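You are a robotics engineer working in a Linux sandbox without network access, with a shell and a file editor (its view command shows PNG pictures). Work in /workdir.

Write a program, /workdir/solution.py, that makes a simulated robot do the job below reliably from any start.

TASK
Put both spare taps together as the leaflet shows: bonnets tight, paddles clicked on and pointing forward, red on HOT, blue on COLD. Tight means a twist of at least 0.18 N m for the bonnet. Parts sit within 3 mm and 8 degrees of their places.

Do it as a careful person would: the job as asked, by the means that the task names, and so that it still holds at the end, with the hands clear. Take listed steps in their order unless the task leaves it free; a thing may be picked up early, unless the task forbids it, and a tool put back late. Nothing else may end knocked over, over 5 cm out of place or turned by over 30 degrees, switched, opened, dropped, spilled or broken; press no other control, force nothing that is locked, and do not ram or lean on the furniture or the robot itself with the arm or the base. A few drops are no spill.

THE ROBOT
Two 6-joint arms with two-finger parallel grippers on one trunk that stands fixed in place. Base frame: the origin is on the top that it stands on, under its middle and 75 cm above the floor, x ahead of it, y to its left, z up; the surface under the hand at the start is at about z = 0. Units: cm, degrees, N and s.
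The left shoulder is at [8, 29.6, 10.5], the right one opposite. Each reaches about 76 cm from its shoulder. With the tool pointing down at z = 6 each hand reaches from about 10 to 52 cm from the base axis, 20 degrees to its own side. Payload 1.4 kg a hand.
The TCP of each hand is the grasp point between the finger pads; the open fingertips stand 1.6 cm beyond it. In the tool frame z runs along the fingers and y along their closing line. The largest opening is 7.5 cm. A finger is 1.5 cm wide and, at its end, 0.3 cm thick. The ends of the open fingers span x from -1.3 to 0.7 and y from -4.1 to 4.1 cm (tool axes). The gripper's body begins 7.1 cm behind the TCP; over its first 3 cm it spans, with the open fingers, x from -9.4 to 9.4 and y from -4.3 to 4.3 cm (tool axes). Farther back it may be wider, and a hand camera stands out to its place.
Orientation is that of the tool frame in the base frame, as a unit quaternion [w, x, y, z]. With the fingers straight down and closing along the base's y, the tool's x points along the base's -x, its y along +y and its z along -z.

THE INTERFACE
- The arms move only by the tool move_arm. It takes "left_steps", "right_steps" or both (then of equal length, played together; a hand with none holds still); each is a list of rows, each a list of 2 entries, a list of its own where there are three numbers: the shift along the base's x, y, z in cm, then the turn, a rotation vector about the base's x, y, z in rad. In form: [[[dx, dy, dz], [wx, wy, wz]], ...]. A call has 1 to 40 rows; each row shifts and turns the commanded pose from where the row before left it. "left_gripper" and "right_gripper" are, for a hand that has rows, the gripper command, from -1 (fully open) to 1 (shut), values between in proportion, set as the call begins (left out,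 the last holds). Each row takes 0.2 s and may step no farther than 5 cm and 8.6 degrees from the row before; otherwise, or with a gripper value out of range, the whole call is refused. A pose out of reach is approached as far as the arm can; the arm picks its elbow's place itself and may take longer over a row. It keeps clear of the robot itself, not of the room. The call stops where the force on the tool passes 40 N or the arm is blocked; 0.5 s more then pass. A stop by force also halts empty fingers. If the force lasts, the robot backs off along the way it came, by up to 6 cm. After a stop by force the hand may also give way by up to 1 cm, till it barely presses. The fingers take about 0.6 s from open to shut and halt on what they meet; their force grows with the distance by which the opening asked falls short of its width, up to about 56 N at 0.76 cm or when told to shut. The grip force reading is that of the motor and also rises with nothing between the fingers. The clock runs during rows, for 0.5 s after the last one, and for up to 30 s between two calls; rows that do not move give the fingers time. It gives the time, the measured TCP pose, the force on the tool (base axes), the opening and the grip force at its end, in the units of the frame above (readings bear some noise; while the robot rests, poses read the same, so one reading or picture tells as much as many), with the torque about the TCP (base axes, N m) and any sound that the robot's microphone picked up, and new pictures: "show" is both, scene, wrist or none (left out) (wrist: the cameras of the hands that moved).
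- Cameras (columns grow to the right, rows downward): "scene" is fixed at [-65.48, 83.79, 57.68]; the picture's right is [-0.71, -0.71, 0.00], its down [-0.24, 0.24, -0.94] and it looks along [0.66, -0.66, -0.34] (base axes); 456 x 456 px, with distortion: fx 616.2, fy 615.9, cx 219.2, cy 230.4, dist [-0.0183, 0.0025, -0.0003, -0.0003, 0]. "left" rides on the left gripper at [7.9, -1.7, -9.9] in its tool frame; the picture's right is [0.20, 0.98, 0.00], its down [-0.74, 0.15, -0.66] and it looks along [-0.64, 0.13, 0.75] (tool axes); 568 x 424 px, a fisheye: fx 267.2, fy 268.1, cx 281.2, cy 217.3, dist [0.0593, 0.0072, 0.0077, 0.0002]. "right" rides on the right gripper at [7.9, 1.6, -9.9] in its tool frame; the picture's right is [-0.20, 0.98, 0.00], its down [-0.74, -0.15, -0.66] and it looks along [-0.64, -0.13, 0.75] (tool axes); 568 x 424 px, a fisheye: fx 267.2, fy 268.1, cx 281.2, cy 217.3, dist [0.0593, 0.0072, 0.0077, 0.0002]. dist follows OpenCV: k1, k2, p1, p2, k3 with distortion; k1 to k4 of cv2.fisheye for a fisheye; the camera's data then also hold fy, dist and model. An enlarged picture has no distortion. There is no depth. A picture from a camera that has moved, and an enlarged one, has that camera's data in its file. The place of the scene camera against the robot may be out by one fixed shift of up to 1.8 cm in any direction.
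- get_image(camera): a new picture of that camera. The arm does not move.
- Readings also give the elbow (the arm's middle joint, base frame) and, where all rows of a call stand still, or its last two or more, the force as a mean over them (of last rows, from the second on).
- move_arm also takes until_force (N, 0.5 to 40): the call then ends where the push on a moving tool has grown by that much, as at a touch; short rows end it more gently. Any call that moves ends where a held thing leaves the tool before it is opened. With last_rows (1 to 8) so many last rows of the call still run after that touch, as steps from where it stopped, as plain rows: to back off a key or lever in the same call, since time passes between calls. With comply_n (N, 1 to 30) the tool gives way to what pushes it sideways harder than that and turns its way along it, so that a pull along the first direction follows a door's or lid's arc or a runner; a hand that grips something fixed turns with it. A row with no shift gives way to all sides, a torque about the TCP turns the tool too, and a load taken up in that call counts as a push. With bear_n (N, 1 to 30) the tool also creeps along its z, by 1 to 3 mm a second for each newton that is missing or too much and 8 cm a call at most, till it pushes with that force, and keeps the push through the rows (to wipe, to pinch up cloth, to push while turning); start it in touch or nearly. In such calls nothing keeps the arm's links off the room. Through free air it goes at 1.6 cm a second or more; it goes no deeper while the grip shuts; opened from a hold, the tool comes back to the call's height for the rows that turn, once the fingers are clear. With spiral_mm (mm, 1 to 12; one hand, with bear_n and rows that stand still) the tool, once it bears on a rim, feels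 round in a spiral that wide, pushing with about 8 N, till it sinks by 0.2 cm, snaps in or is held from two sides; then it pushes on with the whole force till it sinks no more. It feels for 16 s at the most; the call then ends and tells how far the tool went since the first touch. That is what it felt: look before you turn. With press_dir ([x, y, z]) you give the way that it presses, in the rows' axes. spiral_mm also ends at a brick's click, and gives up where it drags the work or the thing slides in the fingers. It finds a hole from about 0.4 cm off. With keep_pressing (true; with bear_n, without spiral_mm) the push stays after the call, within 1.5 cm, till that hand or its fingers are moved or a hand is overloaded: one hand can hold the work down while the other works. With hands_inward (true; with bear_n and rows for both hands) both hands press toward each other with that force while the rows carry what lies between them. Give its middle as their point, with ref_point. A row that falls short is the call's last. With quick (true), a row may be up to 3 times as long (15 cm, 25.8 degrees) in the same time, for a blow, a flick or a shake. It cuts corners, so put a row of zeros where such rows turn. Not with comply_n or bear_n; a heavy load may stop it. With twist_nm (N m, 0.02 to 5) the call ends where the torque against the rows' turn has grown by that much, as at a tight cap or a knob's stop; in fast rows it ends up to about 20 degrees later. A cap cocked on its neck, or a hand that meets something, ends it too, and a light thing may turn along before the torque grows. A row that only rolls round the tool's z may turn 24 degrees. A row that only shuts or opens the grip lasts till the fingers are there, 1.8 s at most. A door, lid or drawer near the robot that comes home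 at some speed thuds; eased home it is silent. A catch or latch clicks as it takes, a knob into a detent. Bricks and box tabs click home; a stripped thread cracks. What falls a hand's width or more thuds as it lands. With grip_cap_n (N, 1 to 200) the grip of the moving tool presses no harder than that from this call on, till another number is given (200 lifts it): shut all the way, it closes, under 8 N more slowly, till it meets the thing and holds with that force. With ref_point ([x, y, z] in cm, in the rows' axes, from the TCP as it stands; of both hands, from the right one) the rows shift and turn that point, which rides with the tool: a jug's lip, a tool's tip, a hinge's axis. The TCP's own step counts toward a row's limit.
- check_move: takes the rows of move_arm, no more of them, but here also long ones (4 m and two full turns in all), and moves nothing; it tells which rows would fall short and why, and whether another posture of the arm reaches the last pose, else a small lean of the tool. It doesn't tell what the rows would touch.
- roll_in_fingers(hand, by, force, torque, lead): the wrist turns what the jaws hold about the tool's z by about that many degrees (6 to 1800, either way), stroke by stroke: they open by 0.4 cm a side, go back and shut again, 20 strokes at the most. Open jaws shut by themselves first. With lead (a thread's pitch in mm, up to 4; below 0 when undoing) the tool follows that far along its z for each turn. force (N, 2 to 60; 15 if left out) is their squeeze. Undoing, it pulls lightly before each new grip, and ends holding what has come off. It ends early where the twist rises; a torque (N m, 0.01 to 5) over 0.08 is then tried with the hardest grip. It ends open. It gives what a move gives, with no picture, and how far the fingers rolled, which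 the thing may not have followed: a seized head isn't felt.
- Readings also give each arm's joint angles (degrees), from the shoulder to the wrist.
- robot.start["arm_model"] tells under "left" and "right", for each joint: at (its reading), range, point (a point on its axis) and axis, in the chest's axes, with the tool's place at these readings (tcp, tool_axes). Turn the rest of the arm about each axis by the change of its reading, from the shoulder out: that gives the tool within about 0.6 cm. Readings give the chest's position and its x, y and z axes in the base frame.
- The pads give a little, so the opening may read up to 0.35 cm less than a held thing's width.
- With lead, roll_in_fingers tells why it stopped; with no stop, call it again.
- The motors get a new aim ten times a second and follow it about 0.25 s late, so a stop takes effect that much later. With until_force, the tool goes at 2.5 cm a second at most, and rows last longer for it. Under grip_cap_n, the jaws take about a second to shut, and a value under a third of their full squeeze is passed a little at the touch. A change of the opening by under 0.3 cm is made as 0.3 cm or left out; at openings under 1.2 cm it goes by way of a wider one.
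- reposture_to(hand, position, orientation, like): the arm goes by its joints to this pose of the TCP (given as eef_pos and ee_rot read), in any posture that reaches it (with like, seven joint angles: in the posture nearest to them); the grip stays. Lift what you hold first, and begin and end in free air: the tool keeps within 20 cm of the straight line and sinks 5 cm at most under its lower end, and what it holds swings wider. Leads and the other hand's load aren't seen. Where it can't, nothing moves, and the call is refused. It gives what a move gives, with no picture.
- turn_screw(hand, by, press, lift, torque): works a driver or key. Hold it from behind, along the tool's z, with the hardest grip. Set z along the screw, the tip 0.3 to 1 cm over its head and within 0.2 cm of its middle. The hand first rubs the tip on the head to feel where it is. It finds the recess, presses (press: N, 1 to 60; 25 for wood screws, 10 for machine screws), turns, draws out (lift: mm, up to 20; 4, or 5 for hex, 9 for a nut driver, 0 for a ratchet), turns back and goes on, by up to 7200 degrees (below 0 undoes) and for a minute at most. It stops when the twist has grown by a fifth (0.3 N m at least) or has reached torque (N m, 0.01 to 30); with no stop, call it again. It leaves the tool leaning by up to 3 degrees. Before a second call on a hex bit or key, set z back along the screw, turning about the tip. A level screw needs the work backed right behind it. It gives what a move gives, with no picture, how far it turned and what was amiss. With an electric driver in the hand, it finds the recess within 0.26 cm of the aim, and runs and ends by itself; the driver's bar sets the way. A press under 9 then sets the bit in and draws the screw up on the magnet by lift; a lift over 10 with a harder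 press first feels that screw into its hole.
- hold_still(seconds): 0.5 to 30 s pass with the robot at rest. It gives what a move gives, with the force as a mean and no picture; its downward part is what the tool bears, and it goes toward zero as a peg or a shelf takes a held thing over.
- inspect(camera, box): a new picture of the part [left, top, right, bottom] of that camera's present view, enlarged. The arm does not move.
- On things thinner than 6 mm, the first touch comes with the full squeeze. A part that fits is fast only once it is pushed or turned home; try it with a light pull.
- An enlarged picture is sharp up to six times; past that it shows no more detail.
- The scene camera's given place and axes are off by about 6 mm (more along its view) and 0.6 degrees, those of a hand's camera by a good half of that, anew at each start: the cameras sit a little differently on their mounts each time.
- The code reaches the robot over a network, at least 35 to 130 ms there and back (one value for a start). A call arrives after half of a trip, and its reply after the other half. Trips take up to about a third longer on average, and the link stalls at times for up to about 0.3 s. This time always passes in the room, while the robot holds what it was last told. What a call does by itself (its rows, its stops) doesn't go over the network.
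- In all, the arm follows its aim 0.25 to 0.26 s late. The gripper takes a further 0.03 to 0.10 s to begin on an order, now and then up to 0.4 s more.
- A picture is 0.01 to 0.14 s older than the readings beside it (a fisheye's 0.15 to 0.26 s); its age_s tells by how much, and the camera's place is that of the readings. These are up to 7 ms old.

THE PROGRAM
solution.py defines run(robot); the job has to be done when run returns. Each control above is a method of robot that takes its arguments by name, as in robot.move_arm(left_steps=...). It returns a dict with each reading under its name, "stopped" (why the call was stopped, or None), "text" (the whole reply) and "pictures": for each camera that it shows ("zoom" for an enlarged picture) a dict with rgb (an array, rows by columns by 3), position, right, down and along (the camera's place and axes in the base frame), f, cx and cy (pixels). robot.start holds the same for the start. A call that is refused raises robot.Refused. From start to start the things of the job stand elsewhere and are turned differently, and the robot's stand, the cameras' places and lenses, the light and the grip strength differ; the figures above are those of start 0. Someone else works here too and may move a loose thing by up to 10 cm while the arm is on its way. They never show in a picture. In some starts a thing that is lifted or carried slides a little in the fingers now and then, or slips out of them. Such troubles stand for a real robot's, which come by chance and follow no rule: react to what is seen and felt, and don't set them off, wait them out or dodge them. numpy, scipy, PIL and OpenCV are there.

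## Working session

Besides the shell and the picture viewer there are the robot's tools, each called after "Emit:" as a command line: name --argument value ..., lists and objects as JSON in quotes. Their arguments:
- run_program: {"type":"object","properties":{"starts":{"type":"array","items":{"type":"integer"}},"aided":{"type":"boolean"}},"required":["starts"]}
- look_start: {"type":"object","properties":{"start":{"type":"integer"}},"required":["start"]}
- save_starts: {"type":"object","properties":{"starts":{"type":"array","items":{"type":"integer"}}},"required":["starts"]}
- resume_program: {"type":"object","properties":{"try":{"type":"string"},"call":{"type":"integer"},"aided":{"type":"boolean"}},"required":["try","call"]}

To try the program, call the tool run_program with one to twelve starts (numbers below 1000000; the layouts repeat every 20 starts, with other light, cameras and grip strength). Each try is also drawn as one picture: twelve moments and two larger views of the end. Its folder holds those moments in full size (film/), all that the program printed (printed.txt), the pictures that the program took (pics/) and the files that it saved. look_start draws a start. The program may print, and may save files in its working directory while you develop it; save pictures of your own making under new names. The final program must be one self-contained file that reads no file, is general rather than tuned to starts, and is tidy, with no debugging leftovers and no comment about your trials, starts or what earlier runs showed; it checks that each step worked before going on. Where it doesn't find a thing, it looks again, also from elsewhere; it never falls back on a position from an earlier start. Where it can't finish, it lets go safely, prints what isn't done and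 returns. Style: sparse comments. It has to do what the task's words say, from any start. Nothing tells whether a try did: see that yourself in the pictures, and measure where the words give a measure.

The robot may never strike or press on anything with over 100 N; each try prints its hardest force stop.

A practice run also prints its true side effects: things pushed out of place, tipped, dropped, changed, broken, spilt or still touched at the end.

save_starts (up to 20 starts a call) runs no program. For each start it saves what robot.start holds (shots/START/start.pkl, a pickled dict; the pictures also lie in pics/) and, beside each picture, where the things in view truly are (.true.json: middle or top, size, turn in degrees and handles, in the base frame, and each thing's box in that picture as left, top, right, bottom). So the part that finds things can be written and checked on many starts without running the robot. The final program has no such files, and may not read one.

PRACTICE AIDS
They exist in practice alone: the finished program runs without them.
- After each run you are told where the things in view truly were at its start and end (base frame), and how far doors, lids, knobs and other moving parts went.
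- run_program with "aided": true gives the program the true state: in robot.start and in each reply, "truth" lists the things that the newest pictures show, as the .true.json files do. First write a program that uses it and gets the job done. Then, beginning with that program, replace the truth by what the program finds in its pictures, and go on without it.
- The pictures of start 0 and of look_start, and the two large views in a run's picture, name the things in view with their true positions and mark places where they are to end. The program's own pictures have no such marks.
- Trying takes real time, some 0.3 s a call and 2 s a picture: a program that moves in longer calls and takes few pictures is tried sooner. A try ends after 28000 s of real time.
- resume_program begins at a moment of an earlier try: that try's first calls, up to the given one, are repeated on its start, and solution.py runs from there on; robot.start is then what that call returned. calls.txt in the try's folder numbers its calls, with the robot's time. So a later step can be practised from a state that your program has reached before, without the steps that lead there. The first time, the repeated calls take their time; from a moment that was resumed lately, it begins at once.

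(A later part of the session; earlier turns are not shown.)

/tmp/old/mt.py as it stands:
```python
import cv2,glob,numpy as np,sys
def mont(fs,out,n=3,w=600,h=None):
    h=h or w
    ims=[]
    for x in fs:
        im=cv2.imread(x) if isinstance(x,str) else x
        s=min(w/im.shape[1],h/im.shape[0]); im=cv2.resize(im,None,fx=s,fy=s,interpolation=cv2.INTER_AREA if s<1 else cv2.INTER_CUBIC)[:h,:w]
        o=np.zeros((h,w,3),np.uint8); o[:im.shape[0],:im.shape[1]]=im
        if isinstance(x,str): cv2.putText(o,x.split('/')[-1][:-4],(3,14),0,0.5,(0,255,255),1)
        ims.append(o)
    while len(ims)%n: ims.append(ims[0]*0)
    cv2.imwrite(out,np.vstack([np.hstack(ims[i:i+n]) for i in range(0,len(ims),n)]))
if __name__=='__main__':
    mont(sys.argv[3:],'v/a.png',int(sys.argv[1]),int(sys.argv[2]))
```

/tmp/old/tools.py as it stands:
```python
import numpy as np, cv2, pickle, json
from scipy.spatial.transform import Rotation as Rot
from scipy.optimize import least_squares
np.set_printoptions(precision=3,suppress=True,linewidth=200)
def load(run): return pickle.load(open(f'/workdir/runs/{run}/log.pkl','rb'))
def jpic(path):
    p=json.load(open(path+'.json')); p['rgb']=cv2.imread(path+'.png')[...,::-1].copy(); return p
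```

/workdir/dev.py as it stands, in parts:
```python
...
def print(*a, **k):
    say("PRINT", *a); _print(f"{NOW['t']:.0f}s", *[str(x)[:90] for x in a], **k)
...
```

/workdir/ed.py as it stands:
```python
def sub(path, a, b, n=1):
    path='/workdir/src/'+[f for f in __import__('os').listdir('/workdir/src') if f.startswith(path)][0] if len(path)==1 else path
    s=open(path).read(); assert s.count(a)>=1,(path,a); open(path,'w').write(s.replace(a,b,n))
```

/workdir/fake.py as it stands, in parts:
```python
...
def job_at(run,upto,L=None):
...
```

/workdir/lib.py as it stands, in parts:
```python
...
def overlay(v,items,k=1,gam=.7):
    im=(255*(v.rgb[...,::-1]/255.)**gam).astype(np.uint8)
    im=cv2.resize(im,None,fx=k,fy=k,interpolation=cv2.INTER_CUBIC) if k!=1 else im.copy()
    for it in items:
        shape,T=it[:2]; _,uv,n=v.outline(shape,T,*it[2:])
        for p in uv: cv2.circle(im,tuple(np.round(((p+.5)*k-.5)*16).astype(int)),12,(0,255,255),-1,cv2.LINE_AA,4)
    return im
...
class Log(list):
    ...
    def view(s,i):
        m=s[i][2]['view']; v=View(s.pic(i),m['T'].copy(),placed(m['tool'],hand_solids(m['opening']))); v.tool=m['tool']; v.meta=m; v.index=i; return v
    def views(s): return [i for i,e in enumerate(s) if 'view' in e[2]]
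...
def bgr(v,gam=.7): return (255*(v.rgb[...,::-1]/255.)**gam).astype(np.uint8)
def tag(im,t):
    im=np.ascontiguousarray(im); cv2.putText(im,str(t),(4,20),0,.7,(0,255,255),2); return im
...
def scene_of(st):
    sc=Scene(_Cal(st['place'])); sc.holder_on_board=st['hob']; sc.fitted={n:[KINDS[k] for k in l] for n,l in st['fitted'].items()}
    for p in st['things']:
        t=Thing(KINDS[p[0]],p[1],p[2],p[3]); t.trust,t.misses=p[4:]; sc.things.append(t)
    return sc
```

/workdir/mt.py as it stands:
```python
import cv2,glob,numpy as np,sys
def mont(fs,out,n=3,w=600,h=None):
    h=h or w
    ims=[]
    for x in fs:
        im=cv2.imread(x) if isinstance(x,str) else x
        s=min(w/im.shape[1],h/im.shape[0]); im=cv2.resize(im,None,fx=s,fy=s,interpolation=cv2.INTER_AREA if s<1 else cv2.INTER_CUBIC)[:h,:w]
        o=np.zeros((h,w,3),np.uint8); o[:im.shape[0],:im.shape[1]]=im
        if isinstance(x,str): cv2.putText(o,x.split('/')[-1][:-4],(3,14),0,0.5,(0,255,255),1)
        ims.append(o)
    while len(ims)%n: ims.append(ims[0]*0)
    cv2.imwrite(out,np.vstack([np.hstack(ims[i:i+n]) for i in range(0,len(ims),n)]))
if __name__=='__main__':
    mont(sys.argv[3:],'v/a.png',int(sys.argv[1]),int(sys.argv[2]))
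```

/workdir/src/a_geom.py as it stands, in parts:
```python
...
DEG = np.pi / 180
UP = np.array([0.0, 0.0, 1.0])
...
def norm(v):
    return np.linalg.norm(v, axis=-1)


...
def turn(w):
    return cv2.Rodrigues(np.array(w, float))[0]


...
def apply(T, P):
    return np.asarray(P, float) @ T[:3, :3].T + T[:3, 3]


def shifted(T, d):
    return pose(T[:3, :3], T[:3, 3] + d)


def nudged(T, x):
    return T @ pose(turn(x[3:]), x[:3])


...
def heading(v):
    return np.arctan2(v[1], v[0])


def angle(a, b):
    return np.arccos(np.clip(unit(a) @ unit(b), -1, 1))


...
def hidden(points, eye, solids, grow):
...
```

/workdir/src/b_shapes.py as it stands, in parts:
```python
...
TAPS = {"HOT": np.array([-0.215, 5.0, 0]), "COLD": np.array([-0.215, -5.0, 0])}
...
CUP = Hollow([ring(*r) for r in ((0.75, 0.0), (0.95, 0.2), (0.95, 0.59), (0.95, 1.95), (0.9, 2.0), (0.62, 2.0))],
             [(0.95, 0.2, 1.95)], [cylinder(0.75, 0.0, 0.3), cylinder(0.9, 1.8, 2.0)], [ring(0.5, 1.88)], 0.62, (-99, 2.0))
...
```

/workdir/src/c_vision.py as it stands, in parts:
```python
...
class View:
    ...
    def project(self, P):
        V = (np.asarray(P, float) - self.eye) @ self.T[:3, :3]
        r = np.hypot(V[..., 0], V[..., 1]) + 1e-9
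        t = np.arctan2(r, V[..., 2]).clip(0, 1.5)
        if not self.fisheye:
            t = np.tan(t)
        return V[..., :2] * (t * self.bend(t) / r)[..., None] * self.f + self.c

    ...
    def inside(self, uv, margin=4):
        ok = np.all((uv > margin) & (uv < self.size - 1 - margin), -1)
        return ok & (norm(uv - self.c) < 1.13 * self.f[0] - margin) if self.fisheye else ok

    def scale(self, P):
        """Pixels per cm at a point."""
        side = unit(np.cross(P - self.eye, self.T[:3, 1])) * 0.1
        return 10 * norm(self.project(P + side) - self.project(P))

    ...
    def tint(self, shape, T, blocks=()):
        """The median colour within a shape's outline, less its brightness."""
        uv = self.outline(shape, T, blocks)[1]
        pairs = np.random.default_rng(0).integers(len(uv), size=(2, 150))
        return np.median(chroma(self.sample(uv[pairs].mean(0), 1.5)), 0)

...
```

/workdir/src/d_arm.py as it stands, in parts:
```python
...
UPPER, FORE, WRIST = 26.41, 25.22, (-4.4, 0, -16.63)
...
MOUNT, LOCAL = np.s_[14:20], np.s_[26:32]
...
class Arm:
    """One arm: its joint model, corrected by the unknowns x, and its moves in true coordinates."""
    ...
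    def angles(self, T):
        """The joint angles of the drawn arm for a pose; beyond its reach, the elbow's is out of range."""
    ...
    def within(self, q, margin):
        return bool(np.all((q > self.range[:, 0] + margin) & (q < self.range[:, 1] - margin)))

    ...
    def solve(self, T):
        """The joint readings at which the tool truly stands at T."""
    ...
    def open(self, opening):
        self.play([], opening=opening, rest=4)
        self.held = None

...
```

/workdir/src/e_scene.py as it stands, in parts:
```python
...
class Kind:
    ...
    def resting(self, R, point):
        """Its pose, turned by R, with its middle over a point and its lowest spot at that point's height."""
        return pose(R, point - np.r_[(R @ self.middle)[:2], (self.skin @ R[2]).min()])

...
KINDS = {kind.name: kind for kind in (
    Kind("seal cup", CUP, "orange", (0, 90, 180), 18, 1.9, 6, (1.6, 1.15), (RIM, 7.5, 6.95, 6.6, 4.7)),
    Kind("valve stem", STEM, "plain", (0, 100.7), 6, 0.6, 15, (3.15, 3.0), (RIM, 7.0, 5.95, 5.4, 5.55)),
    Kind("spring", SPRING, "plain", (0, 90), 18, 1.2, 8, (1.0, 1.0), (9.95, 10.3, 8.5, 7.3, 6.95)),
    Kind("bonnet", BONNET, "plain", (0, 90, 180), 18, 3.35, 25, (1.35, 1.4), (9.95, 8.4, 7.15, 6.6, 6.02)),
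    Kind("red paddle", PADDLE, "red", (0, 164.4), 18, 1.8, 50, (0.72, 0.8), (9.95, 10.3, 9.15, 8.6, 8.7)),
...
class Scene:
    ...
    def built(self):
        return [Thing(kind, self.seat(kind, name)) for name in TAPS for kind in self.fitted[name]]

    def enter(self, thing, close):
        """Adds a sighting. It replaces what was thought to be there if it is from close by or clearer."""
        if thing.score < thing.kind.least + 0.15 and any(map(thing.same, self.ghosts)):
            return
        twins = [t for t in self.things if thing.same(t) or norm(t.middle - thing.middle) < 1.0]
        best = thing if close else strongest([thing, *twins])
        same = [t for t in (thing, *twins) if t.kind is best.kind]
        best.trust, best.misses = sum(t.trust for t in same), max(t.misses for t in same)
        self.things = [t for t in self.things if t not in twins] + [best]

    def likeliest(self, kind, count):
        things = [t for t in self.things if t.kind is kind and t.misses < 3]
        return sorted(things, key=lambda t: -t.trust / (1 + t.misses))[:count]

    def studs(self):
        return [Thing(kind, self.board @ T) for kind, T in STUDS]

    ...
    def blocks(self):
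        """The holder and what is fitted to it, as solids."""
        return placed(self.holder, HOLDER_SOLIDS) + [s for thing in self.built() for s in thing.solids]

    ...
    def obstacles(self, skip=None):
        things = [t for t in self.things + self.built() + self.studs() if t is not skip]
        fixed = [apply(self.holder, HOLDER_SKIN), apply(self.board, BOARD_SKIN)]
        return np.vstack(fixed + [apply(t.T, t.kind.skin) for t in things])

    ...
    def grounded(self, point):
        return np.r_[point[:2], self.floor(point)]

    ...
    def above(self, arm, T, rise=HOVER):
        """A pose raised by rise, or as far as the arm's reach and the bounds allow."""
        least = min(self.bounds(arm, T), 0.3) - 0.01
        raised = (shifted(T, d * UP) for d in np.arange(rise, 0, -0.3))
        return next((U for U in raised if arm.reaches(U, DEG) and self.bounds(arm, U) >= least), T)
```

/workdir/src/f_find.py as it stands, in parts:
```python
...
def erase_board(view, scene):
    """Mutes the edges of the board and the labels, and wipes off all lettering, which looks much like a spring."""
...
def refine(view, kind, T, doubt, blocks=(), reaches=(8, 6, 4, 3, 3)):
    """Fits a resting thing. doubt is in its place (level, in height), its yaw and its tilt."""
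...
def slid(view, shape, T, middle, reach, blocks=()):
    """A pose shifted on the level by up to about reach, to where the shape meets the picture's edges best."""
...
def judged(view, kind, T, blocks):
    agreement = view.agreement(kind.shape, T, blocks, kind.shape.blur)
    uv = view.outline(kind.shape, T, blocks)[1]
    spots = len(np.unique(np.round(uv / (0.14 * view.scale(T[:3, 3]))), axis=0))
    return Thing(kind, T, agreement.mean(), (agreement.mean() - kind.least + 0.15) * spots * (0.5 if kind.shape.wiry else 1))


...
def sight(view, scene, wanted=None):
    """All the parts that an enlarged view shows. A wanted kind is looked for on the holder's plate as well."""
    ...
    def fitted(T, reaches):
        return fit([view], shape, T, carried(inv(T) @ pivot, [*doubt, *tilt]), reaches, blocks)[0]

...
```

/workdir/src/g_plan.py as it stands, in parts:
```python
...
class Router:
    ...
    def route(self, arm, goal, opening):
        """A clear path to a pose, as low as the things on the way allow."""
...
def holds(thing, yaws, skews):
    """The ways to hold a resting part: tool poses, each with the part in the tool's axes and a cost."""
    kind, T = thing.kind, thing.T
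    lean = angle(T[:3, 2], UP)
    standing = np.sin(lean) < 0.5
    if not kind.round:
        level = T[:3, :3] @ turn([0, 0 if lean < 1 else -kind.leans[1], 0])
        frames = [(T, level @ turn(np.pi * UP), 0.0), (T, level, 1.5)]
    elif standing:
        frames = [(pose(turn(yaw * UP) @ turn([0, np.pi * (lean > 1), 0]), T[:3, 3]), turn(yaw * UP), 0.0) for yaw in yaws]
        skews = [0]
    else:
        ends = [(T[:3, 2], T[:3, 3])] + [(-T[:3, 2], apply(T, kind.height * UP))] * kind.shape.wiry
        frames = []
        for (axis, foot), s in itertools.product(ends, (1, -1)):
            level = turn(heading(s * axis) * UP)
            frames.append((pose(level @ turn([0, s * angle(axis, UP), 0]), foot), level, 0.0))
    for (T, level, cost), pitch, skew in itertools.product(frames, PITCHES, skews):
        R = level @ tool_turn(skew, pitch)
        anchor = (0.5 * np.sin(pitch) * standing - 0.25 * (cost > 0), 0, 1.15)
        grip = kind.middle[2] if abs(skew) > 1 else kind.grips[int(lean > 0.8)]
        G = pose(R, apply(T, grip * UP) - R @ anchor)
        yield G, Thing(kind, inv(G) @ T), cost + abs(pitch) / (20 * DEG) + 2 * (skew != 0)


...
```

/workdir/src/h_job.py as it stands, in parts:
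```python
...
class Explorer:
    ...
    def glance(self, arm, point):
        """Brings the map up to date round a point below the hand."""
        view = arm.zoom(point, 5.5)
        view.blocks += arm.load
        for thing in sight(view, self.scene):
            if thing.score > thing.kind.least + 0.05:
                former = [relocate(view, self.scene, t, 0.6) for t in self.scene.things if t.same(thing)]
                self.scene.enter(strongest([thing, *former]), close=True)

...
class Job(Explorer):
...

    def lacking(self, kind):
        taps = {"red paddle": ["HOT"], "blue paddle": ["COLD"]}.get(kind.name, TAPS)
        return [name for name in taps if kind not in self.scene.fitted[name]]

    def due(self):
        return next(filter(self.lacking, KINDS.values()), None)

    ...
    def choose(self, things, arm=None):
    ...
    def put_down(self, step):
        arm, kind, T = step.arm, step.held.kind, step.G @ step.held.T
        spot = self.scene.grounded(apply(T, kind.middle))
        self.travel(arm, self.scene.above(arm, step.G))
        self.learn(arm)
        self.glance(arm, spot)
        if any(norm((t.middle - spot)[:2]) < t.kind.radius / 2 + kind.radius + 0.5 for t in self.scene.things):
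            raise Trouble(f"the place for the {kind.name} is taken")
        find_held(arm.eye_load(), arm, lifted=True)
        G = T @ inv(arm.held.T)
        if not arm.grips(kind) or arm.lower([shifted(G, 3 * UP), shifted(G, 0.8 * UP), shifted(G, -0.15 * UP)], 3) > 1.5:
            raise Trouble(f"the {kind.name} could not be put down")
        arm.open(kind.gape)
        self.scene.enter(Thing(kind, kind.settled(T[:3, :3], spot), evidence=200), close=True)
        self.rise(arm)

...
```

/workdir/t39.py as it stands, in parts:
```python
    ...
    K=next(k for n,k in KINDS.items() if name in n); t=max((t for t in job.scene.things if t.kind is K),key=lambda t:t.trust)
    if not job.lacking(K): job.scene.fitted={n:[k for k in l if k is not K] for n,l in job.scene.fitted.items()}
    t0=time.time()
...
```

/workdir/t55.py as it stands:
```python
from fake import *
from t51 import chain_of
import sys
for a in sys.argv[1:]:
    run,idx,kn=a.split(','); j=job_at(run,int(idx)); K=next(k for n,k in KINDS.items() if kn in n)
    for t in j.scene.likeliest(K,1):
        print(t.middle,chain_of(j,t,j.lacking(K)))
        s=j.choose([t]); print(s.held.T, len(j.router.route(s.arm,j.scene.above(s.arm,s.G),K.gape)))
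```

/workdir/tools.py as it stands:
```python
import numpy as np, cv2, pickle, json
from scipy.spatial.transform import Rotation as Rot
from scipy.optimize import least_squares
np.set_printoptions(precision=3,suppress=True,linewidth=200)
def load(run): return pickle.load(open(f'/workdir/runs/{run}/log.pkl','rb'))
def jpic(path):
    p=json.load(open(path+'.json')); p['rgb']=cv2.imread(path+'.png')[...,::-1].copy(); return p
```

View /workdir/v/a.png

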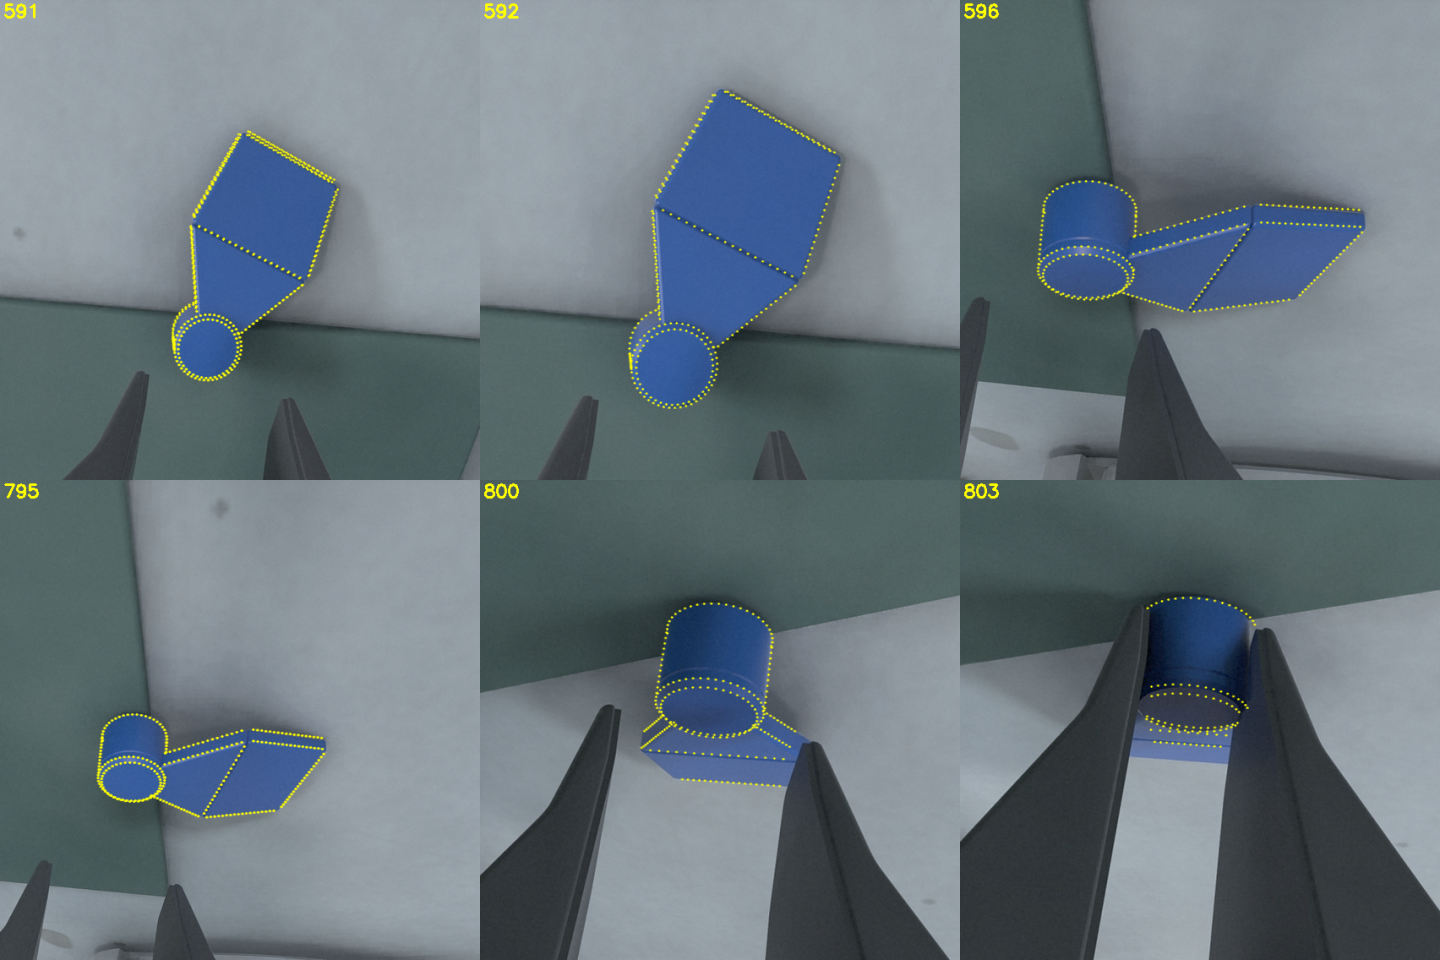

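```bash
cd /workdir && cat > t59.py <<'E'
from lib import *
import sys
L=Log(sys.argv[1]); p=np.array(eval(sys.argv[3])); ims=[]
for i in L.views():
    m=L[i][2]['view']
    for n,T in m['drawn']:
        if sys.argv[2] in n and norm(apply(T,KINDS[n].middle)[:2]-p)<1.5:
            v=L.view(i); print(i,n,apply(T,KINDS[n].middle).round(1),v.tint(KINDS[n].shape,T).round(2),[ (k,v.tint(KINDS[k].shape,U).round(2)) for k,U in m['drawn'] if 'paddle' in k or 'cup' in k]); ims.append(tag(overlay(v,[(KINDS[k].shape,U) for k,U in m['drawn'] if k!='tap']),i))
mont(ims[:6],'v/a.png',3,480)
E
rm -f v/a.png; python3 t59.py 024_start252 cup "(28.1,-35)"
```

```text
216 seal cup [ 28.1 -35.    1.4] [ 0.54 -0.26 -0.28] [('seal cup', array([ 0.54, -0.26, -0.28], dtype=float32))]
```

View /workdir/v/a.png

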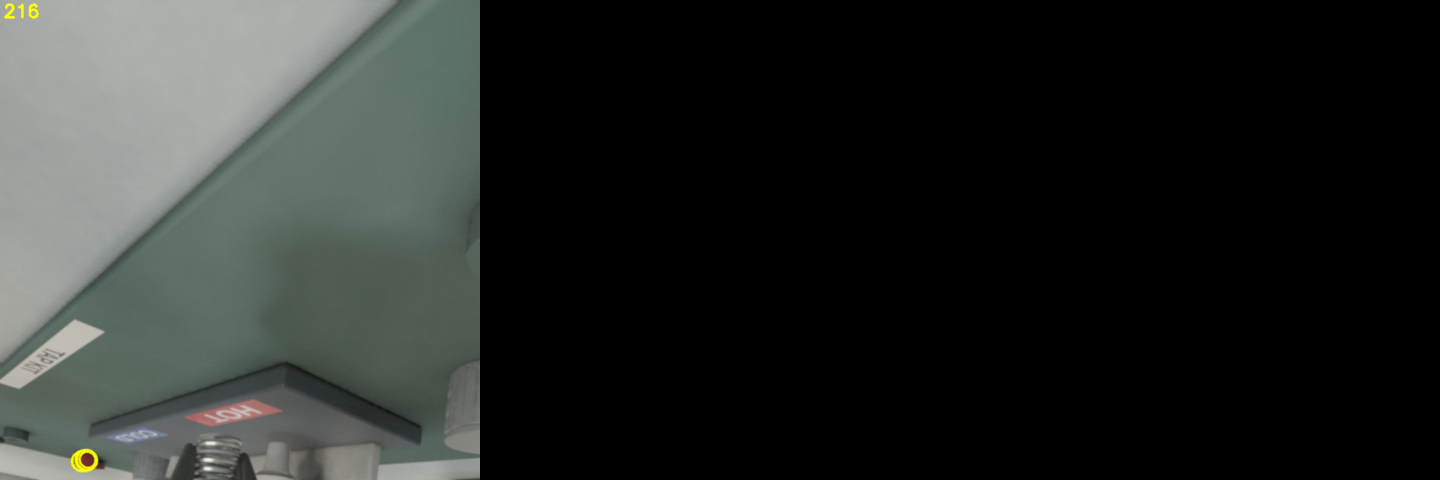

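```bash
cd /workdir && python3 - <<'E'
from ed import sub
sub('h','''            if thing.score > thing.kind.least + 0.05:
''','''            if thing.score > thing.kind.least + 0.05 and norm(thing.middle - point) < 14:
''')
sub('h','''    def lacking(self, kind):
        taps = {"red paddle": ["HOT"], "blue paddle": ["COLD"]}.get(kind.name, TAPS)
        return [name for name in taps if kind not in self.scene.fitted[name]]

''','')
s=open('src/h_job.py').read().replace('self.lacking','self.scene.lacking'); open('src/h_job.py','w').write(s)
sub('e','''    def enter(self, thing, close):''','''    def lacking(self, kind):
        taps = {"red paddle": ["HOT"], "blue paddle": ["COLD"]}.get(kind.name, TAPS)
        return [name for name in taps if kind not in self.fitted[name]]

    def enter(self, thing, close):''')
sub('e','''    def studs(self):''','''    def loose(self):
        """The things on the map, less the faint ones beyond the number that is left of their kind."""
        return [t for t in self.things if t.score > t.kind.least + 0.2 or t in self.likeliest(t.kind, len(self.lacking(t.kind)))]

    def studs(self):''')
sub('e','''things = [t for t in self.things + self.built() + self.studs() if t is not skip]''','''things = [t for t in self.loose() + self.built() + self.studs() if t is not skip]''')
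sub('h','''kind.radius + 0.5 for t in self.scene.things):''','''kind.radius + 0.5 for t in self.scene.loose()):''')
sub('g','''        frames = [(T, level @ turn(np.pi * UP), 0.0), (T, level, 1.5)]
''','''        frames = [(T, level @ turn(np.pi * UP), 0.0), (T, level, 1.5)]
        skews = [skew for skew in skews if abs(skew) < 1]
''')
E
grep -n "lacking" t*.py exp/*.py dev.py | cut -c1-60; sed -i 's/j\.lacking/j.scene.lacking/g; s/job\.lacking/job.scene.lacking/g' t*.py exp/*.py
cat > t60.py <<'E'
from fake import *
for run,idx,kn in (('024_start258',545,'red paddle'),):
    j=job_at(run,idx); K=KINDS[kn]; s=j.choose(j.scene.likeliest(K,1)); a=s.arm; print(a.name,s.G[:3,3],a.x[:6]/DEG,a.x[20:26], a.range/DEG)
    goal=j.scene.above(a,s.G)
    ss=Arm.spares_itself; Arm.spares_itself=lambda *a:True
    for T in j.router.route(a,goal,K.gape):
        try: a.solve(T)
        except Trouble as e:
            T2=nudged(T,-a.x[LOCAL]); print(e,a.angles(shifted(T,-a.x[20:23]))/DEG, a.angles(shifted(T2, -a.x[20:23] - T2[:3, :3] @ a.x[23:26]))/DEG)
E
timeout 300 python3 t60.py; cat t51.py; timeout 280 python3 t55.py 024_start258,592,blue 024_start252,399,red
```

```text
t35.py:8:t=max(th,key=lambda t:t.trust); P=Plan(job.scene,jo
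t39.py:9:    if not job.lacking(K): job.scene.fitted={n:[k f
t55.py:7:        print(t.middle,chain_of(j,t,j.lacking(K)))
left [ 33.31 -12.35   2.33] [ 0.98 -0.14 -1.77  5.61 -1.23  2.62] [ 2.21 -0.01 -1.49 -0.11 -0.06 -0.03] [[-148.  173.]
 [ -88.  118.]
 [   2.  175.]
 [ -88.   88.]
 [   2.  178.]
 [-118.  118.]]
the left arm cannot reach [ 33.1 -10.5   9.5] [ 58.    53.07  29.4   89.95 101.47  55.47] [ 58.21  88.79 -43.56 127.58 101.58  55.52]
the left arm cannot reach [ 33.3 -12.    7.4] [ 59.11  55.95  28.99  87.22 102.66  57.15] [ 59.3   91.46 -43.56 124.66 102.76  57.2 ]
the left arm cannot reach [ 33.3 -12.5   6.6] [ 59.52  57.04  28.98  86.06 103.11  57.77] [ 59.71  92.55 -43.56 123.49 103.2   57.81]
the left arm cannot reach [ 33.3 -12.5   6.6] [ 59.52  57.04  28.98  86.06 103.11  57.77] [ 59.71  92.55 -43.56 123.49 103.2   57.81]
from t19 import *
def chain_of(j,t,taps):
    sc=j.scene; K=t.kind; o=''; t0=time.time()
    for _ in range(4):
        P=Plan(sc,j.arms,K,taps,t)
        try:
            s=simplest(lambda r:[P.pickup(None,t,r)]); nx=simplest(lambda r:[P.onward(s.arm,s.held,r)])
        except Trouble: return o+'FAIL %.0fs'%(time.time()-t0)
        o+=f'{s.cost:.1f} '+show(s)+'>'+show(nx)+' '
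        if nx.tap: return o+nx.tap+' %.0fs'%(time.time()-t0)
        T=nx.G@s.held.T; t=Thing(K,K.settled(T[:3,:3],sc.grounded(apply(T,K.middle))))
    return o+'LOOP'
if __name__=='__main__':
  n=int(sys.argv[1]); K=next(k for nm,k in KINDS.items() if sys.argv[2] in nm); lean=K.leans[int(sys.argv[3])]; rng=np.random.default_rng(n)
  j=setup(n); sc=j.scene; order=list(KINDS.values()); i=min(order.index(K),4)
  sc.things=[t for t in sc.things if order.index(t.kind)>i or (i==4 and t.kind is not K and not t.kind.round)]
  for nm in TAPS: sc.fitted[nm]=order[:i]
  for _ in range(int(sys.argv[4])):
    p=apply(sc.board,(rng.uniform(-13,9),rng.uniform(-30,36),0)); yaw=rng.uniform(-180,180); tap=['HOT','COLD'][int(p[1]<sc.board[1,3])]
    t=Thing(K,K.resting(turn(yaw*DEG*UP)@turn([0,lean,0]),sc.grounded(p)))
    if norm((sc.obstacles()[sc.obstacles()[:,2]>.6]-t.middle)[:,:2]).min()<K.radius: continue
    print(n,np.round(p[:2]),round(yaw),tap,chain_of(j,t,[tap]),flush=True)
[33.5  41.68  1.25] 9.0 L(r29 ro-117 p3)>L(r31 ro19 p-0) 1.1 L(r31 ro4 p-0)>L(r33 ro46 p-0) COLD 3s
[[ 0.97  0.26 -0.   -0.  ]
 [ 0.26 -0.97  0.   -0.  ]
 [ 0.    0.   -1.    1.87]
 [ 0.    0.    0.    1.  ]] 5
[ 29.56 -37.8    1.37] 6.3 R(r23 ro-48 p-0)>R(r25 ro98 p0) 4.0 R(r25 ro-82 p-0)>R(r31 ro-44 p-0) HOT 2s
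[[-1.   -0.    0.   -0.25]
 [ 0.    1.    0.    0.  ]
 [ 0.   -0.   -1.    1.87]
 [ 0.    0.    0.    1.  ]] 32
```

```bash
cd /workdir && python3 - <<'E'
from ed import sub
sub('d','''"""The joint angles of the drawn arm for a pose; beyond its reach, the elbow's is out of range."""''','''"""The joint angles of the drawn arm for a pose; beyond its reach, the elbow is straight."""''')
sub('d','''elbow = np.arccos(max(bend, -1)) if bend < 0.97 else -1.0''','''elbow = np.arccos(np.clip(bend, -1, 1))''')
sub('d','''        elbow += 13.74 * DEG
''','''        elbow += STRAIGHT
''')
sub('d','''UPPER, FORE, WRIST = 26.41, 25.22, (-4.4, 0, -16.63)''','''UPPER, FORE, WRIST, STRAIGHT = 26.41, 25.22, (-4.4, 0, -16.63), 13.74 * DEG''')
sub('d','''        return self.within(self.angles(shifted(T, -self.x[20:23])) - self.x[:6], margin)''','''        q = self.angles(shifted(T, -self.x[20:23]))
        return q[2] > STRAIGHT + 14 * DEG and self.within(q - self.x[:6], margin)''')
sub('d','''        if not self.within(q, -DEG):''','''        if wanted[2] < STRAIGHT + 3 * DEG or not self.within(q, -DEG):''')
E
timeout 100 python3 t60.py; grep -v "  board\|  sight\|  map" runs/024_start242/trace.txt | awk -F'[][]' '{split($2,a," "); t=a[3]+0; if ((t>=425 && t<=510)||(t>=900&&t<=945)) print}' | cut -c1-170
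```

```text
left [ 33.31 -12.35   2.33] [ 0.98 -0.14 -1.77  5.61 -1.23  2.62] [ 2.21 -0.01 -1.49 -0.11 -0.06 -0.03] [[-148.  173.]
 [ -88.  118.]
 [   2.  175.]
 [ -88.   88.]
 [   2.  178.]
 [-118.  118.]]
[340 c340 430s]   relocate 340 spring [19.6  18.63  1.18] lean 0 yaw 0 sc 0.67 [ 0.08 -0.12 -0.12]
[341 c341 430s]   relocate 341 spring [19.65 18.64  1.13] lean 0 yaw 0 sc 0.64 [ 0.2   0.05 -0.08]
[346 c346 430s]  choose left cost 4.5 G [19.49 18.71  2.55] yaw -25 pitch 15  spring [19.65 18.64  1.13] lean 0 yaw 0 sc 0.67
[348 c348 434s]   relocate 348 spring [19.6  18.64  1.1 ] lean 0 yaw 0 sc 0.60 [-0.52  0.04 -0.29]
[349 c349 436s]   lower left 0.10 z 2.62 F [0.5, 0.0, 0.7]
[350 c350 439s]   close 1.14 10.60 F [-1.1, 0.1, 1.0]
[351 c351 439s]   held 351 True 0.65 open 1.14 mid [-0.08  0.01  1.53] moved [-2.12  0.1   0.56] [-0.07 -0.01 -0.06]
[352 c352 441s]  insert left cost 3.2 G [28.24 -2.78  9.48] yaw -56 pitch 15 HOT
[356 c356 446s]   held 356 True 0.67 open 1.14 mid [-0.08  0.01  1.53] moved [-0.  0.  0.] [0. 0. 0.]
[356 c356 446s]   tap 356 HOT moved [ 0.56  0.31 -0.05] part [ -0.12   1.13 119.47] lean [-0.59  0.41]
[359 c359 449s]   held 359 True 0.71 open 1.14 mid [-0.08  0.01  1.53] moved [ 0.  0. -0.] [-0. -0. -0.]
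[359 c359 449s]   tap 359 HOT moved [0.93 0.45 0.26] part [ -0.79  -0.42 101.64] lean [ 0.12 -0.1 ]
[361 c361 451s]   held 361 True 0.69 open 1.14 mid [-0.08  0.01  1.53] moved [ 0.  0. -0.] [0. 0. 0.]
[361 c361 451s]   tap 361 HOT moved [-0.29 -0.08  0.49] part [ -0.12  -1.33 103.41] lean [-0.04  0.1 ]
[363 c363 453s]   held 363 True 0.69 open 1.14 mid [-0.08  0.01  1.53] moved [ 0. -0.  0.] [-0.  0. -0.]
[363 c363 453s]   tap 363 HOT moved [0.6  0.37 0.25] part [ -0.71  -0.41 102.53] lean [ 0.11 -0.1 ]
[364 c364 455s]   stop/heard: stopped in row 2 (left hand): the force on the tool changed by as much None
[365 c365 456s]   stop/heard: stopped in row 1 (left hand): the force on the tool changed by as much None
[365 c365 456s]   lower left 2.44 z 11.94 F [0.1, 1.5, 0.4]
[366 c366 456s]   held 366 True 0.65 open 1.14 mid [-0.08  0.01  1.53] moved [-0.  0.  0.] [-0. -0. -0.]
[366 c366 456s] PRINT the spring did not go onto the HOT tap; trying again
[366 c366 456s]  recover
[368 c368 460s]  insert left cost 3.6 G [28.24 -2.78  9.48] yaw -56 pitch 15 HOT
[371 c371 462s]   held 371 True 0.68 open 1.14 mid [-0.08  0.01  1.53] moved [ 0. -0. -0.] [-0.  0. -0.]
[371 c371 462s]   tap 371 HOT moved [ 0.58  0.31 -0.01] part [ -3.22   1.32 116.87] lean [ 0.51 -0.4 ]
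[372 c372 462s]   on_tap 372 (array([-0.04, -0.04,  5.58]), 0.88, 'lean', 1, 'yaw', 0.0)
[376 c376 467s]   held 376 True 0.69 open 1.14 mid [-0.08  0.01  1.53] moved [0. 0. 0.] [-0. -0. -0.]
[376 c376 467s]   tap 376 HOT moved [ 0.83  0.9  -0.15] part [ -1.2    0.59 103.28] lean [-0.02  0.03]
[378 c378 469s]   held 378 True 0.69 open 1.14 mid [-0.08  0.01  1.53] moved [ 0. -0.  0.] [ 0. -0.  0.]
[378 c378 469s]   tap 378 HOT moved [ 0.16  0.24 -0.  ] part [ -1.7    1.74 104.02] lean [ 0.04 -0.3 ]
[380 c380 470s]   held 380 True 0.69 open 1.14 mid [-0.08  0.01  1.53] moved [ 0. -0.  0.] [-0. -0. -0.]
[380 c380 470s]   tap 380 HOT moved [ 0.12  0.27 -0.27] part [ -1.43   1.66 103.99] lean [ 0.04 -0.3 ]
[381 c381 473s]   stop/heard: stopped in row 2 (left hand): the force on the tool changed by as much None
[382 c382 474s]   stop/heard: stopped in row 1 (left hand): the force on the tool changed by as much None
[382 c382 474s]   lower left 2.40 z 11.85 F [-1.3, 0.6, -0.5]
[383 c383 474s]   held 383 True 0.64 open 1.14 mid [-0.08  0.01  1.53] moved [0. 0. 0.] [-0. -0. -0.]
[383 c383 474s] PRINT the spring did not go onto the HOT tap; trying again
[383 c383 474s]  recover
[385 c385 478s]  insert left cost 3.3 G [28.24 -2.78  9.48] yaw -56 pitch 15 HOT
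[388 c388 479s]   held 388 True 0.69 open 1.14 mid [-0.08  0.01  1.53] moved [ 0. -0. -0.] [ 0.  0. -0.]
[388 c388 479s]   tap 388 HOT moved [ 0.61  0.36 -0.03] part [ -1.61  -0.14 119.44] lean [ 0.33 -0.34]
[389 c389 479s]   on_tap 389 (array([-0.02, -0.06,  5.54]), 0.86, 'lean', 0, 'yaw', 0.0)
[393 c393 484s]   held 393 True 0.70 open 1.14 mid [-0.08  0.01  1.53] moved [ 0. -0.  0.] [-0.  0. -0.]
[393 c393 484s]   tap 393 HOT moved [ 1.41  0.83 -0.41] part [ -0.45  -2.01 102.08] lean [ 0.15 -0.04]
[395 c395 486s]   held 395 True 0.67 open 1.14 mid [-0.08  0.01  1.53] moved [-0. -0.  0.] [-0. -0.  0.]
[395 c395 486s]   tap 395 HOT moved [ 0.29 -0.01  0.09] part [  0.29  -1.52 102.43] lean [-0.12  0.39]
[396 c396 489s]   lower left 0.07 z 9.56 F [0.6, -1.2, 0.2]
[397 c397 489s]   held 397 True 0.51 open 1.14 mid [-0.08  0.01  1.53] moved [-0.  0.  0.] [ 0. -0.  0.]
[400 c400 493s]   tap 400 HOT moved [ 0.95  0.23 -0.35] part None lean None
[400 c400 493s]   on_tap 400 (array([-0.05,  0.14,  7.09]), 0.66, 'lean', 0, 'yaw', 0.0)
[400 c400 493s] ==== insist fit ['bonnet']
[400 c400 493s]  choose right cost 0.0 G [ 30.93 -26.49   3.04] yaw 8 pitch -0  bonnet [ 30.93 -26.49   1.86] lean 0 yaw -0 sc 0.87
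[405 c405 504s]   relocate 405 None None
[405 c405 504s] PRINT the bonnet is not where it was; trying again
[405 c405 504s]  recover
[406 c406 506s]  search bonnet
[410 c410 509s]  choose right cost 0.3 G [ 26.17 -22.96   3.06] yaw 4 pitch -0  bonnet [ 26.17 -22.96   1.87] lean 0 yaw -0 sc 0.88
[575 c575 905s]   relocate 575 red paddle [19.53 -9.55  1.28] lean 1 yaw 123 sc 0.92 [ 0.17  0.33 -0.27]
[576 c576 907s]   lower left 0.03 z 2.34 F [0.4, 1.1, 0.0]
[577 c577 909s]   close 1.67 52.60 F [-0.3, -0.5, 1.2]
[578 c578 909s]   held 578 True 0.86 open 1.67 mid [ 2.2  -0.02  0.47] moved [ 1.89 -0.24 -0.88] [ 0.59 -0.22 -0.37]
[579 c579 911s]  insert right cost 2.0 G [28.46 -3.16 10.45] yaw -1 pitch 15 HOT
[582 c582 915s]   held 582 True 0.91 open 1.67 mid [ 2.13 -0.01  1.79] moved [-0.73  0.11 13.23] [  0.51 -30.29   0.12]
[582 c582 915s]   tap 582 HOT moved [0.17 0.15 0.25] part [  3.79 -28.25 106.49] lean [-29.51   1.1 ]
[582 c582 915s] PRINT the right arm cannot reach [28.9 -3.7 12.3]; trying again
[582 c582 915s]  recover
[583 c583 918s]  put_down right cost 5.0 G [ 30.64 -32.44   2.49] yaw -30 pitch -16 
[587 c587 925s]   held 587 True 0.93 open 1.67 mid [ 2.12 -0.02  1.79] moved [-0.   -0.08 -0.03] [ 0.02  0.62 -0.04]
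[588 c588 928s]   lower left 0.09 z 2.45 F [0.6, 0.0, 0.0]
[590 c590 931s]  choose right cost 2.9 G [ 30.23 -32.19   2.37] yaw -30 pitch 0  red paddle [ 28.46 -31.17   1.33] lean 0 yaw 150 sc 1.00
[593 c593 933s]   relocate 593 red paddle [ 28.57 -30.86   1.25] lean 1 yaw 150 sc 0.95 [ 1.14  3.04 -0.76]
[594 c594 933s]   relocate 594 red paddle [ 28.58 -30.87   1.25] lean 2 yaw 150 sc 0.95 [ 0.09 -0.04 -0.11]
[594 c594 933s]  choose right cost 2.9 G [ 30.38 -31.9    2.23] yaw -30 pitch -2  red paddle [ 28.58 -30.87   1.25] lean 2 yaw 150 sc 0.95
[596 c596 936s]   relocate 596 red paddle [ 28.61 -30.82   1.24] lean 1 yaw 150 sc 0.96 [ 0.25  0.44 -0.09]
[597 c597 938s]   lower left -0.01 z 2.22 F [-1.1, 0.0, 0.3]
[599 c599 942s]   close 1.67 52.00 F [-0.5, -0.1, -0.4]
[600 c600 942s]   held 600 True 0.94 open 1.67 mid [ 1.98 -0.01  0.91] moved [-1.18 -0.09 -0.05] [ 0.06 -0.82  0.19]
[601 c601 944s]  insert right cost 2.0 G [28.45 -3.15 10.31] yaw -0 pitch -1 HOT
```

```bash
cd /workdir && grep -v "  board\|  sight" runs/024_start240/trace.txt | awk -F'[][]' '{split($2,a," "); t=a[3]+0; if ((t>=170 && t<=680)) print}' | grep -v "map \(valve\|spring\|bonnet\|red\|blue\)" | cut -c1-150 | head -80
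```

```text
[115 c115 170s]   close 1.54 5.70 F [0.2, 0.8, -0.4]
[116 c116 170s]   held 116 True 0.87 open 1.54 mid [-0.04 -0.02  1.61] moved [-0.68 -0.17 -0.03] [ 0.03 -0.16 -0.29]
[117 c117 172s]  insert right cost 0.5 G [28.12 -3.39  9.26] yaw 50 pitch -0 COLD
[118 c118 174s]   stop/heard: stopped in row 9 (right hand): the held thing left the tool; the comma None
[118 c118 174s] PRINT stopped in row 9 (right hand): the held thing left the tool; trying again
[118 c118 174s]  recover
[121 c121 179s]  search seal cup
[124 c124 180s]   tap 124 COLD moved [ 0.15  0.5  -0.03] part None lean None
[124 c124 180s]   on_tap 124 None
[185 c185 278s]   map seal cup [ 29.37 -10.72   1.46] lean 90 yaw -83 sc 0.67 trust 23
[185 c185 278s] PRINT no way found to get the part onto a tap; trying again
[185 c185 278s]  recover
[185 c185 278s] PRINT no way found to get the part onto a tap; trying again
[185 c185 278s]  recover
[185 c185 278s]  search seal cup
[234 c234 354s]   map seal cup [ 29.37 -10.72   1.46] lean 90 yaw -83 sc 0.67 trust 23
[237 c237 361s]   tap 237 COLD moved [0.2  0.42 0.02] part None lean None
[237 c237 361s]   on_tap 237 None
[237 c237 361s] PRINT no seal cup is to be had; trying again
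[237 c237 361s]  recover
[237 c237 361s]  choose right cost 16.4 G [ 29.42 -11.11   2.57] yaw 97 pitch 15  seal cup [ 29.37 -10.72   1.46] lean 90 yaw -83 sc 0.67
[240 c240 395s]   relocate 240 bonnet [ 29.82 -13.37   1.85] lean 0 yaw -0 sc 0.79 [-0.23 -0.32 -0.79]
[241 c241 395s]   relocate 241 seal cup [ 29.26 -10.67   1.31] lean 90 yaw -88 sc 0.55 [-1.11  0.55 -1.53]
[241 c241 395s]  choose right cost 17.0 G [ 29.27 -11.06   2.42] yaw 92 pitch 15  seal cup [ 29.26 -10.67   1.31] lean 90 yaw -88 sc 0.67
[243 c243 425s]   relocate 243 seal cup [ 29.04 -11.08   1.32] lean 90 yaw -90 sc 0.62 [-2.2  -4.1   0.14]
[244 c244 427s]   lower left 0.08 z 2.51 F [0.0, 0.9, 1.9]
[246 c246 430s]   close 1.65 6.40 F [0.0, 1.6, 0.8]
[247 c247 430s]   held 247 False 1.00 open 1.65 mid [-0.33 -0.    1.05] moved [0. 0. 0.] [0. 0. 0.]
[248 c248 432s]  put_down right cost 11.3 G [ 24.81 -19.66   2.38] yaw 30 pitch 15 
[251 c251 457s]   relocate 251 bonnet [ 29.15 -14.14   1.75] lean 0 yaw -0 sc 0.86 [-6.59 -5.96 -2.8 ]
[251 c251 457s]   relocate 251 red paddle [ 29.8  -22.39   1.32] lean 0 yaw -102 sc 0.91 [ 0.86 -0.01 -0.25]
[252 c252 457s]   held 252 False 1.00 open 1.65 mid [-0.33 -0.    1.05] moved [0. 0. 0.] [0. 0. 0.]
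[253 c253 461s]   lower left 0.07 z 2.31 F [-0.6, -1.1, -0.3]
[255 c255 464s]  choose right cost 8.3 G [ 24.53 -19.82   2.25] yaw 30 pitch 46  seal cup [ 25.33 -19.36   1.45] lean 90 yaw -150 sc 1.00
[258 c258 487s]   relocate 258 red paddle [ 29.89 -22.39   1.26] lean 1 yaw -103 sc 0.88 [ 0.91  0.04 -0.65]
[258 c258 487s]   relocate 258 bonnet [ 29.05 -14.24   1.83] lean 0 yaw 0 sc 0.77 [-0.95 -0.97  0.81]
[259 c259 487s]   relocate 259 None None
[259 c259 487s] PRINT the seal cup is not where it was; trying again
[259 c259 487s]  recover
[260 c260 492s]  search seal cup
[268 c268 506s]   map seal cup [ 25.47 -19.37   1.47] lean 180 yaw -180 sc 0.73 trust 28
[268 c268 506s]  choose right cost 16.2 G [ 24.91 -19.5    2.43] yaw 14 pitch 46  seal cup [ 25.47 -19.37   1.47] lean 180 yaw -180 sc 0.73
[271 c271 542s]   relocate 271 bonnet [ 28.96 -14.27   1.86] lean 0 yaw -0 sc 0.62 [-1.03 -0.11 -0.38]
[271 c271 542s]   relocate 271 None None
[272 c272 542s]   relocate 272 None None
[272 c272 542s] PRINT the seal cup is not where it was; trying again
[272 c272 542s]  recover
[273 c273 551s]  search seal cup
[323 c323 626s]   map seal cup [ 25.52 -19.47   1.45] lean 90 yaw -60 sc 0.75 trust 30
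[323 c323 626s]  choose right cost 10.6 G [ 25.86 -20.06   2.44] yaw -60 pitch -31  seal cup [ 25.52 -19.47   1.45] lean 90 yaw -60 sc 0.75
[327 c327 667s]   relocate 327 seal cup [ 25.78 -19.37   1.41] lean 90 yaw -60 sc 0.44 [ 2.66  1.03 -0.42]
[328 c328 667s]   relocate 328 seal cup [ 25.56 -19.5    1.28] lean 90 yaw -60 sc 0.53 [ 0.4  -0.31 -1.67]
[328 c328 667s]  choose right cost 11.0 G [ 25.9  -20.1    2.28] yaw -60 pitch -31  seal cup [ 25.56 -19.5    1.28] lean 90 yaw -60 sc 0.75
```

```bash
cd /workdir && cat > t61.py <<'E'
from lib import *
import sys
K=next(k for n,k in KINDS.items() if sys.argv[1] in n)
for d in sorted(sum((glob.glob(f'/workdir/runs/{r}*_start*') for r in sys.argv[2:]),[])):
    try: L=Log(d)
    except Exception: continue
    out={}
    for i in L.views():
        r=L[i][2]; m=r['view']
        if L[i][0]!='inspect' or not m.get('state'): continue
        for t in r.get('truth') or []:
            if t['name']==K.name and t['tilt']>45 and t['centre'][2]<3.2 and not (m['held'] and m['held'][0]==K.name):
                v=L.view(i); sc=scene_of(m['state']); c=np.array(t['centre']); 
                if not v.inside(v.project(c),40) or v.scale(c)>75 or v.scale(c)<15 or hidden(c[None],v.eye,v.blocks+sc.blocks(),0.3)[0]: continue
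                f=[x for x in sight(v,sc,K) if norm((x.middle-c)[:2])<2.0]
                out.setdefault((round(c[0]),round(c[1]),t['tilt'],t['yaw']),[]).append(f"{i}:"+(",".join(f"{'' if x.kind is K else x.kind.name}L{angle(x.T[:3,2],UP)/DEG:.0f}y{heading(x.T[:3,2])/DEG:.0f}s{x.score:.2f}" for x in f) or '-'))
    for k,l in out.items(): print(d.split('/')[-1],k,' '.join(l[:12]),flush=True)
E
timeout 560 python3 t61.py cup 021 022 023 024
```

```text
023_start235 (36, -29, 90, 129.0) 131:L90y140s0.61 143:L90y-141s0.75 203:L90y-142s0.62 208:L90y-141s0.76 253:- 255:L90y-141s0.65 304:L90y134s0.67 350:L90y-141s0.74
024_start240 (29, -10, 90, -89.0) 142:L90y-85s0.60 177:- 185:L90y-80s0.67 230:- 231:- 240:-
024_start240 (26, -19, 90, -150.0) 258:L90y-60s0.78 263:L90y-60s0.75 268:L90y-150s0.78 271:L90y-60s0.74 281:L90y118s0.58 311:L90y-61s0.75 316:L90y-151s0.80 323:L90y-60s0.79 327:L90y-60s0.87
024_start241 (17, 9, 91, -178.0) 68:L90y-147s0.67 73:L90y-147s0.74 80:L90y-146s0.63 154:L90y-147s0.89 163:L90y-147s0.68 168:L90y-147s0.74 180:L90y121s0.69 184:L90y129s0.60 225:L90y-147s0.66 228:L90y-147s0.89 238:L90y-146s0.70 251:L90y-144s0.59
024_start258 (37, 12, 90, -63.0) 218:L90y-156s0.64 221:L90y-154s0.82
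```

```bash
cd /workdir && cat > t62.py <<'E'
from lib import *
import sys
K=KINDS['seal cup']; ims=[]
for run,c,yaw,idx in (('024_start240',(25.5,-19.45),-60,(268,281,316,263)),('023_start235',None,-141,(131,304,253)),('024_start241',(16.6,9),-147,(180,184)),('024_start240',(29.3,-10.7),-85,(177,230,240))):
    L=Log(run)
    for i in idx:
        v=L.view(i); sc=scene_of(v.meta['state']); erase_board(v,sc); o=[]
        cc=np.array([t['centre'] for t in L[i][2]['truth'] if t['name']==K.name and t['tilt']>45][0]) if c is None else np.r_[c,0]
        for k in range(4):
            T=K.resting(turn((yaw+90*k)*DEG*UP)@turn([0,np.pi/2,0]),sc.grounded(cc))
            T,s=slid(v,CUP,T,K.middle,0.8,sc.blocks()); T=refine(v,K,T,(0.5,0.12,0.15,0.002),sc.blocks(),(6,4,3)); th=judged(v,K,T,sc.blocks()); o.append(f"{s:.2f}>{th.score:.2f}/{th.evidence:.0f}")
            if k==0: T0=T
        print(run,i,round(v.scale(cc)),o)
        u,w=v.project(apply(T0,K.middle)).astype(int); h=int(v.scale(cc)*2.2)
        ims.append(tag(cv2.resize(cv2.copyMakeBorder(bgr(v),h,h,h,h,0)[w:w+2*h,u:u+2*h],(300,300),interpolation=cv2.INTER_CUBIC),i))
mont(ims,'v/a.png',6,250)
E
rm -f v/a.png; timeout 500 python3 t62.py
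```

```text
024_start240 268 20 ['0.62>0.65/26', '0.76>0.70/22', '0.56>0.53/17', '0.81>0.77/28']
024_start240 281 19 ['0.61>0.59/17', '0.60>0.57/15', '0.58>0.58/17', '0.61>0.58/22']
024_start240 316 24 ['0.79>0.77/36', '0.72>0.68/24', '0.65>0.52/11', '0.85>0.80/37']
024_start240 263 27 ['0.66>0.75/30', '0.77>0.63/25', '0.56>0.55/14', '0.80>0.72/34']
023_start235 131 35 ['0.76>0.80/28', '0.61>0.60/11', '0.69>0.69/21', '0.64>0.58/13']
023_start235 304 21 ['0.63>0.65/29', '0.60>0.56/14', '0.54>0.52/11', '0.69>0.64/27']
023_start235 253 19 ['0.57>0.57/14', '0.40>0.32/-8', '0.58>0.55/11', '0.40>0.35/-6']
024_start241 180 19 ['0.60>0.63/30', '0.62>0.52/9', '0.51>0.53/13', '0.73>0.69/23']
024_start241 184 19 ['0.55>0.59/22', '0.47>0.47/6', '0.45>0.49/8', '0.62>0.58/20']
024_start240 177 40 ['0.31>0.28/-7', '0.45>0.51/9', '0.43>0.38/-2', '0.43>0.41/1']
024_start240 230 18 ['0.32>0.29/-15', '0.36>0.39/-1', '0.44>0.39/-1', '0.38>0.44/3']
024_start240 240 44 ['0.22>0.21/-27', '0.42>0.48/7', '0.24>0.26/-14', '0.40>0.35/-4']
```

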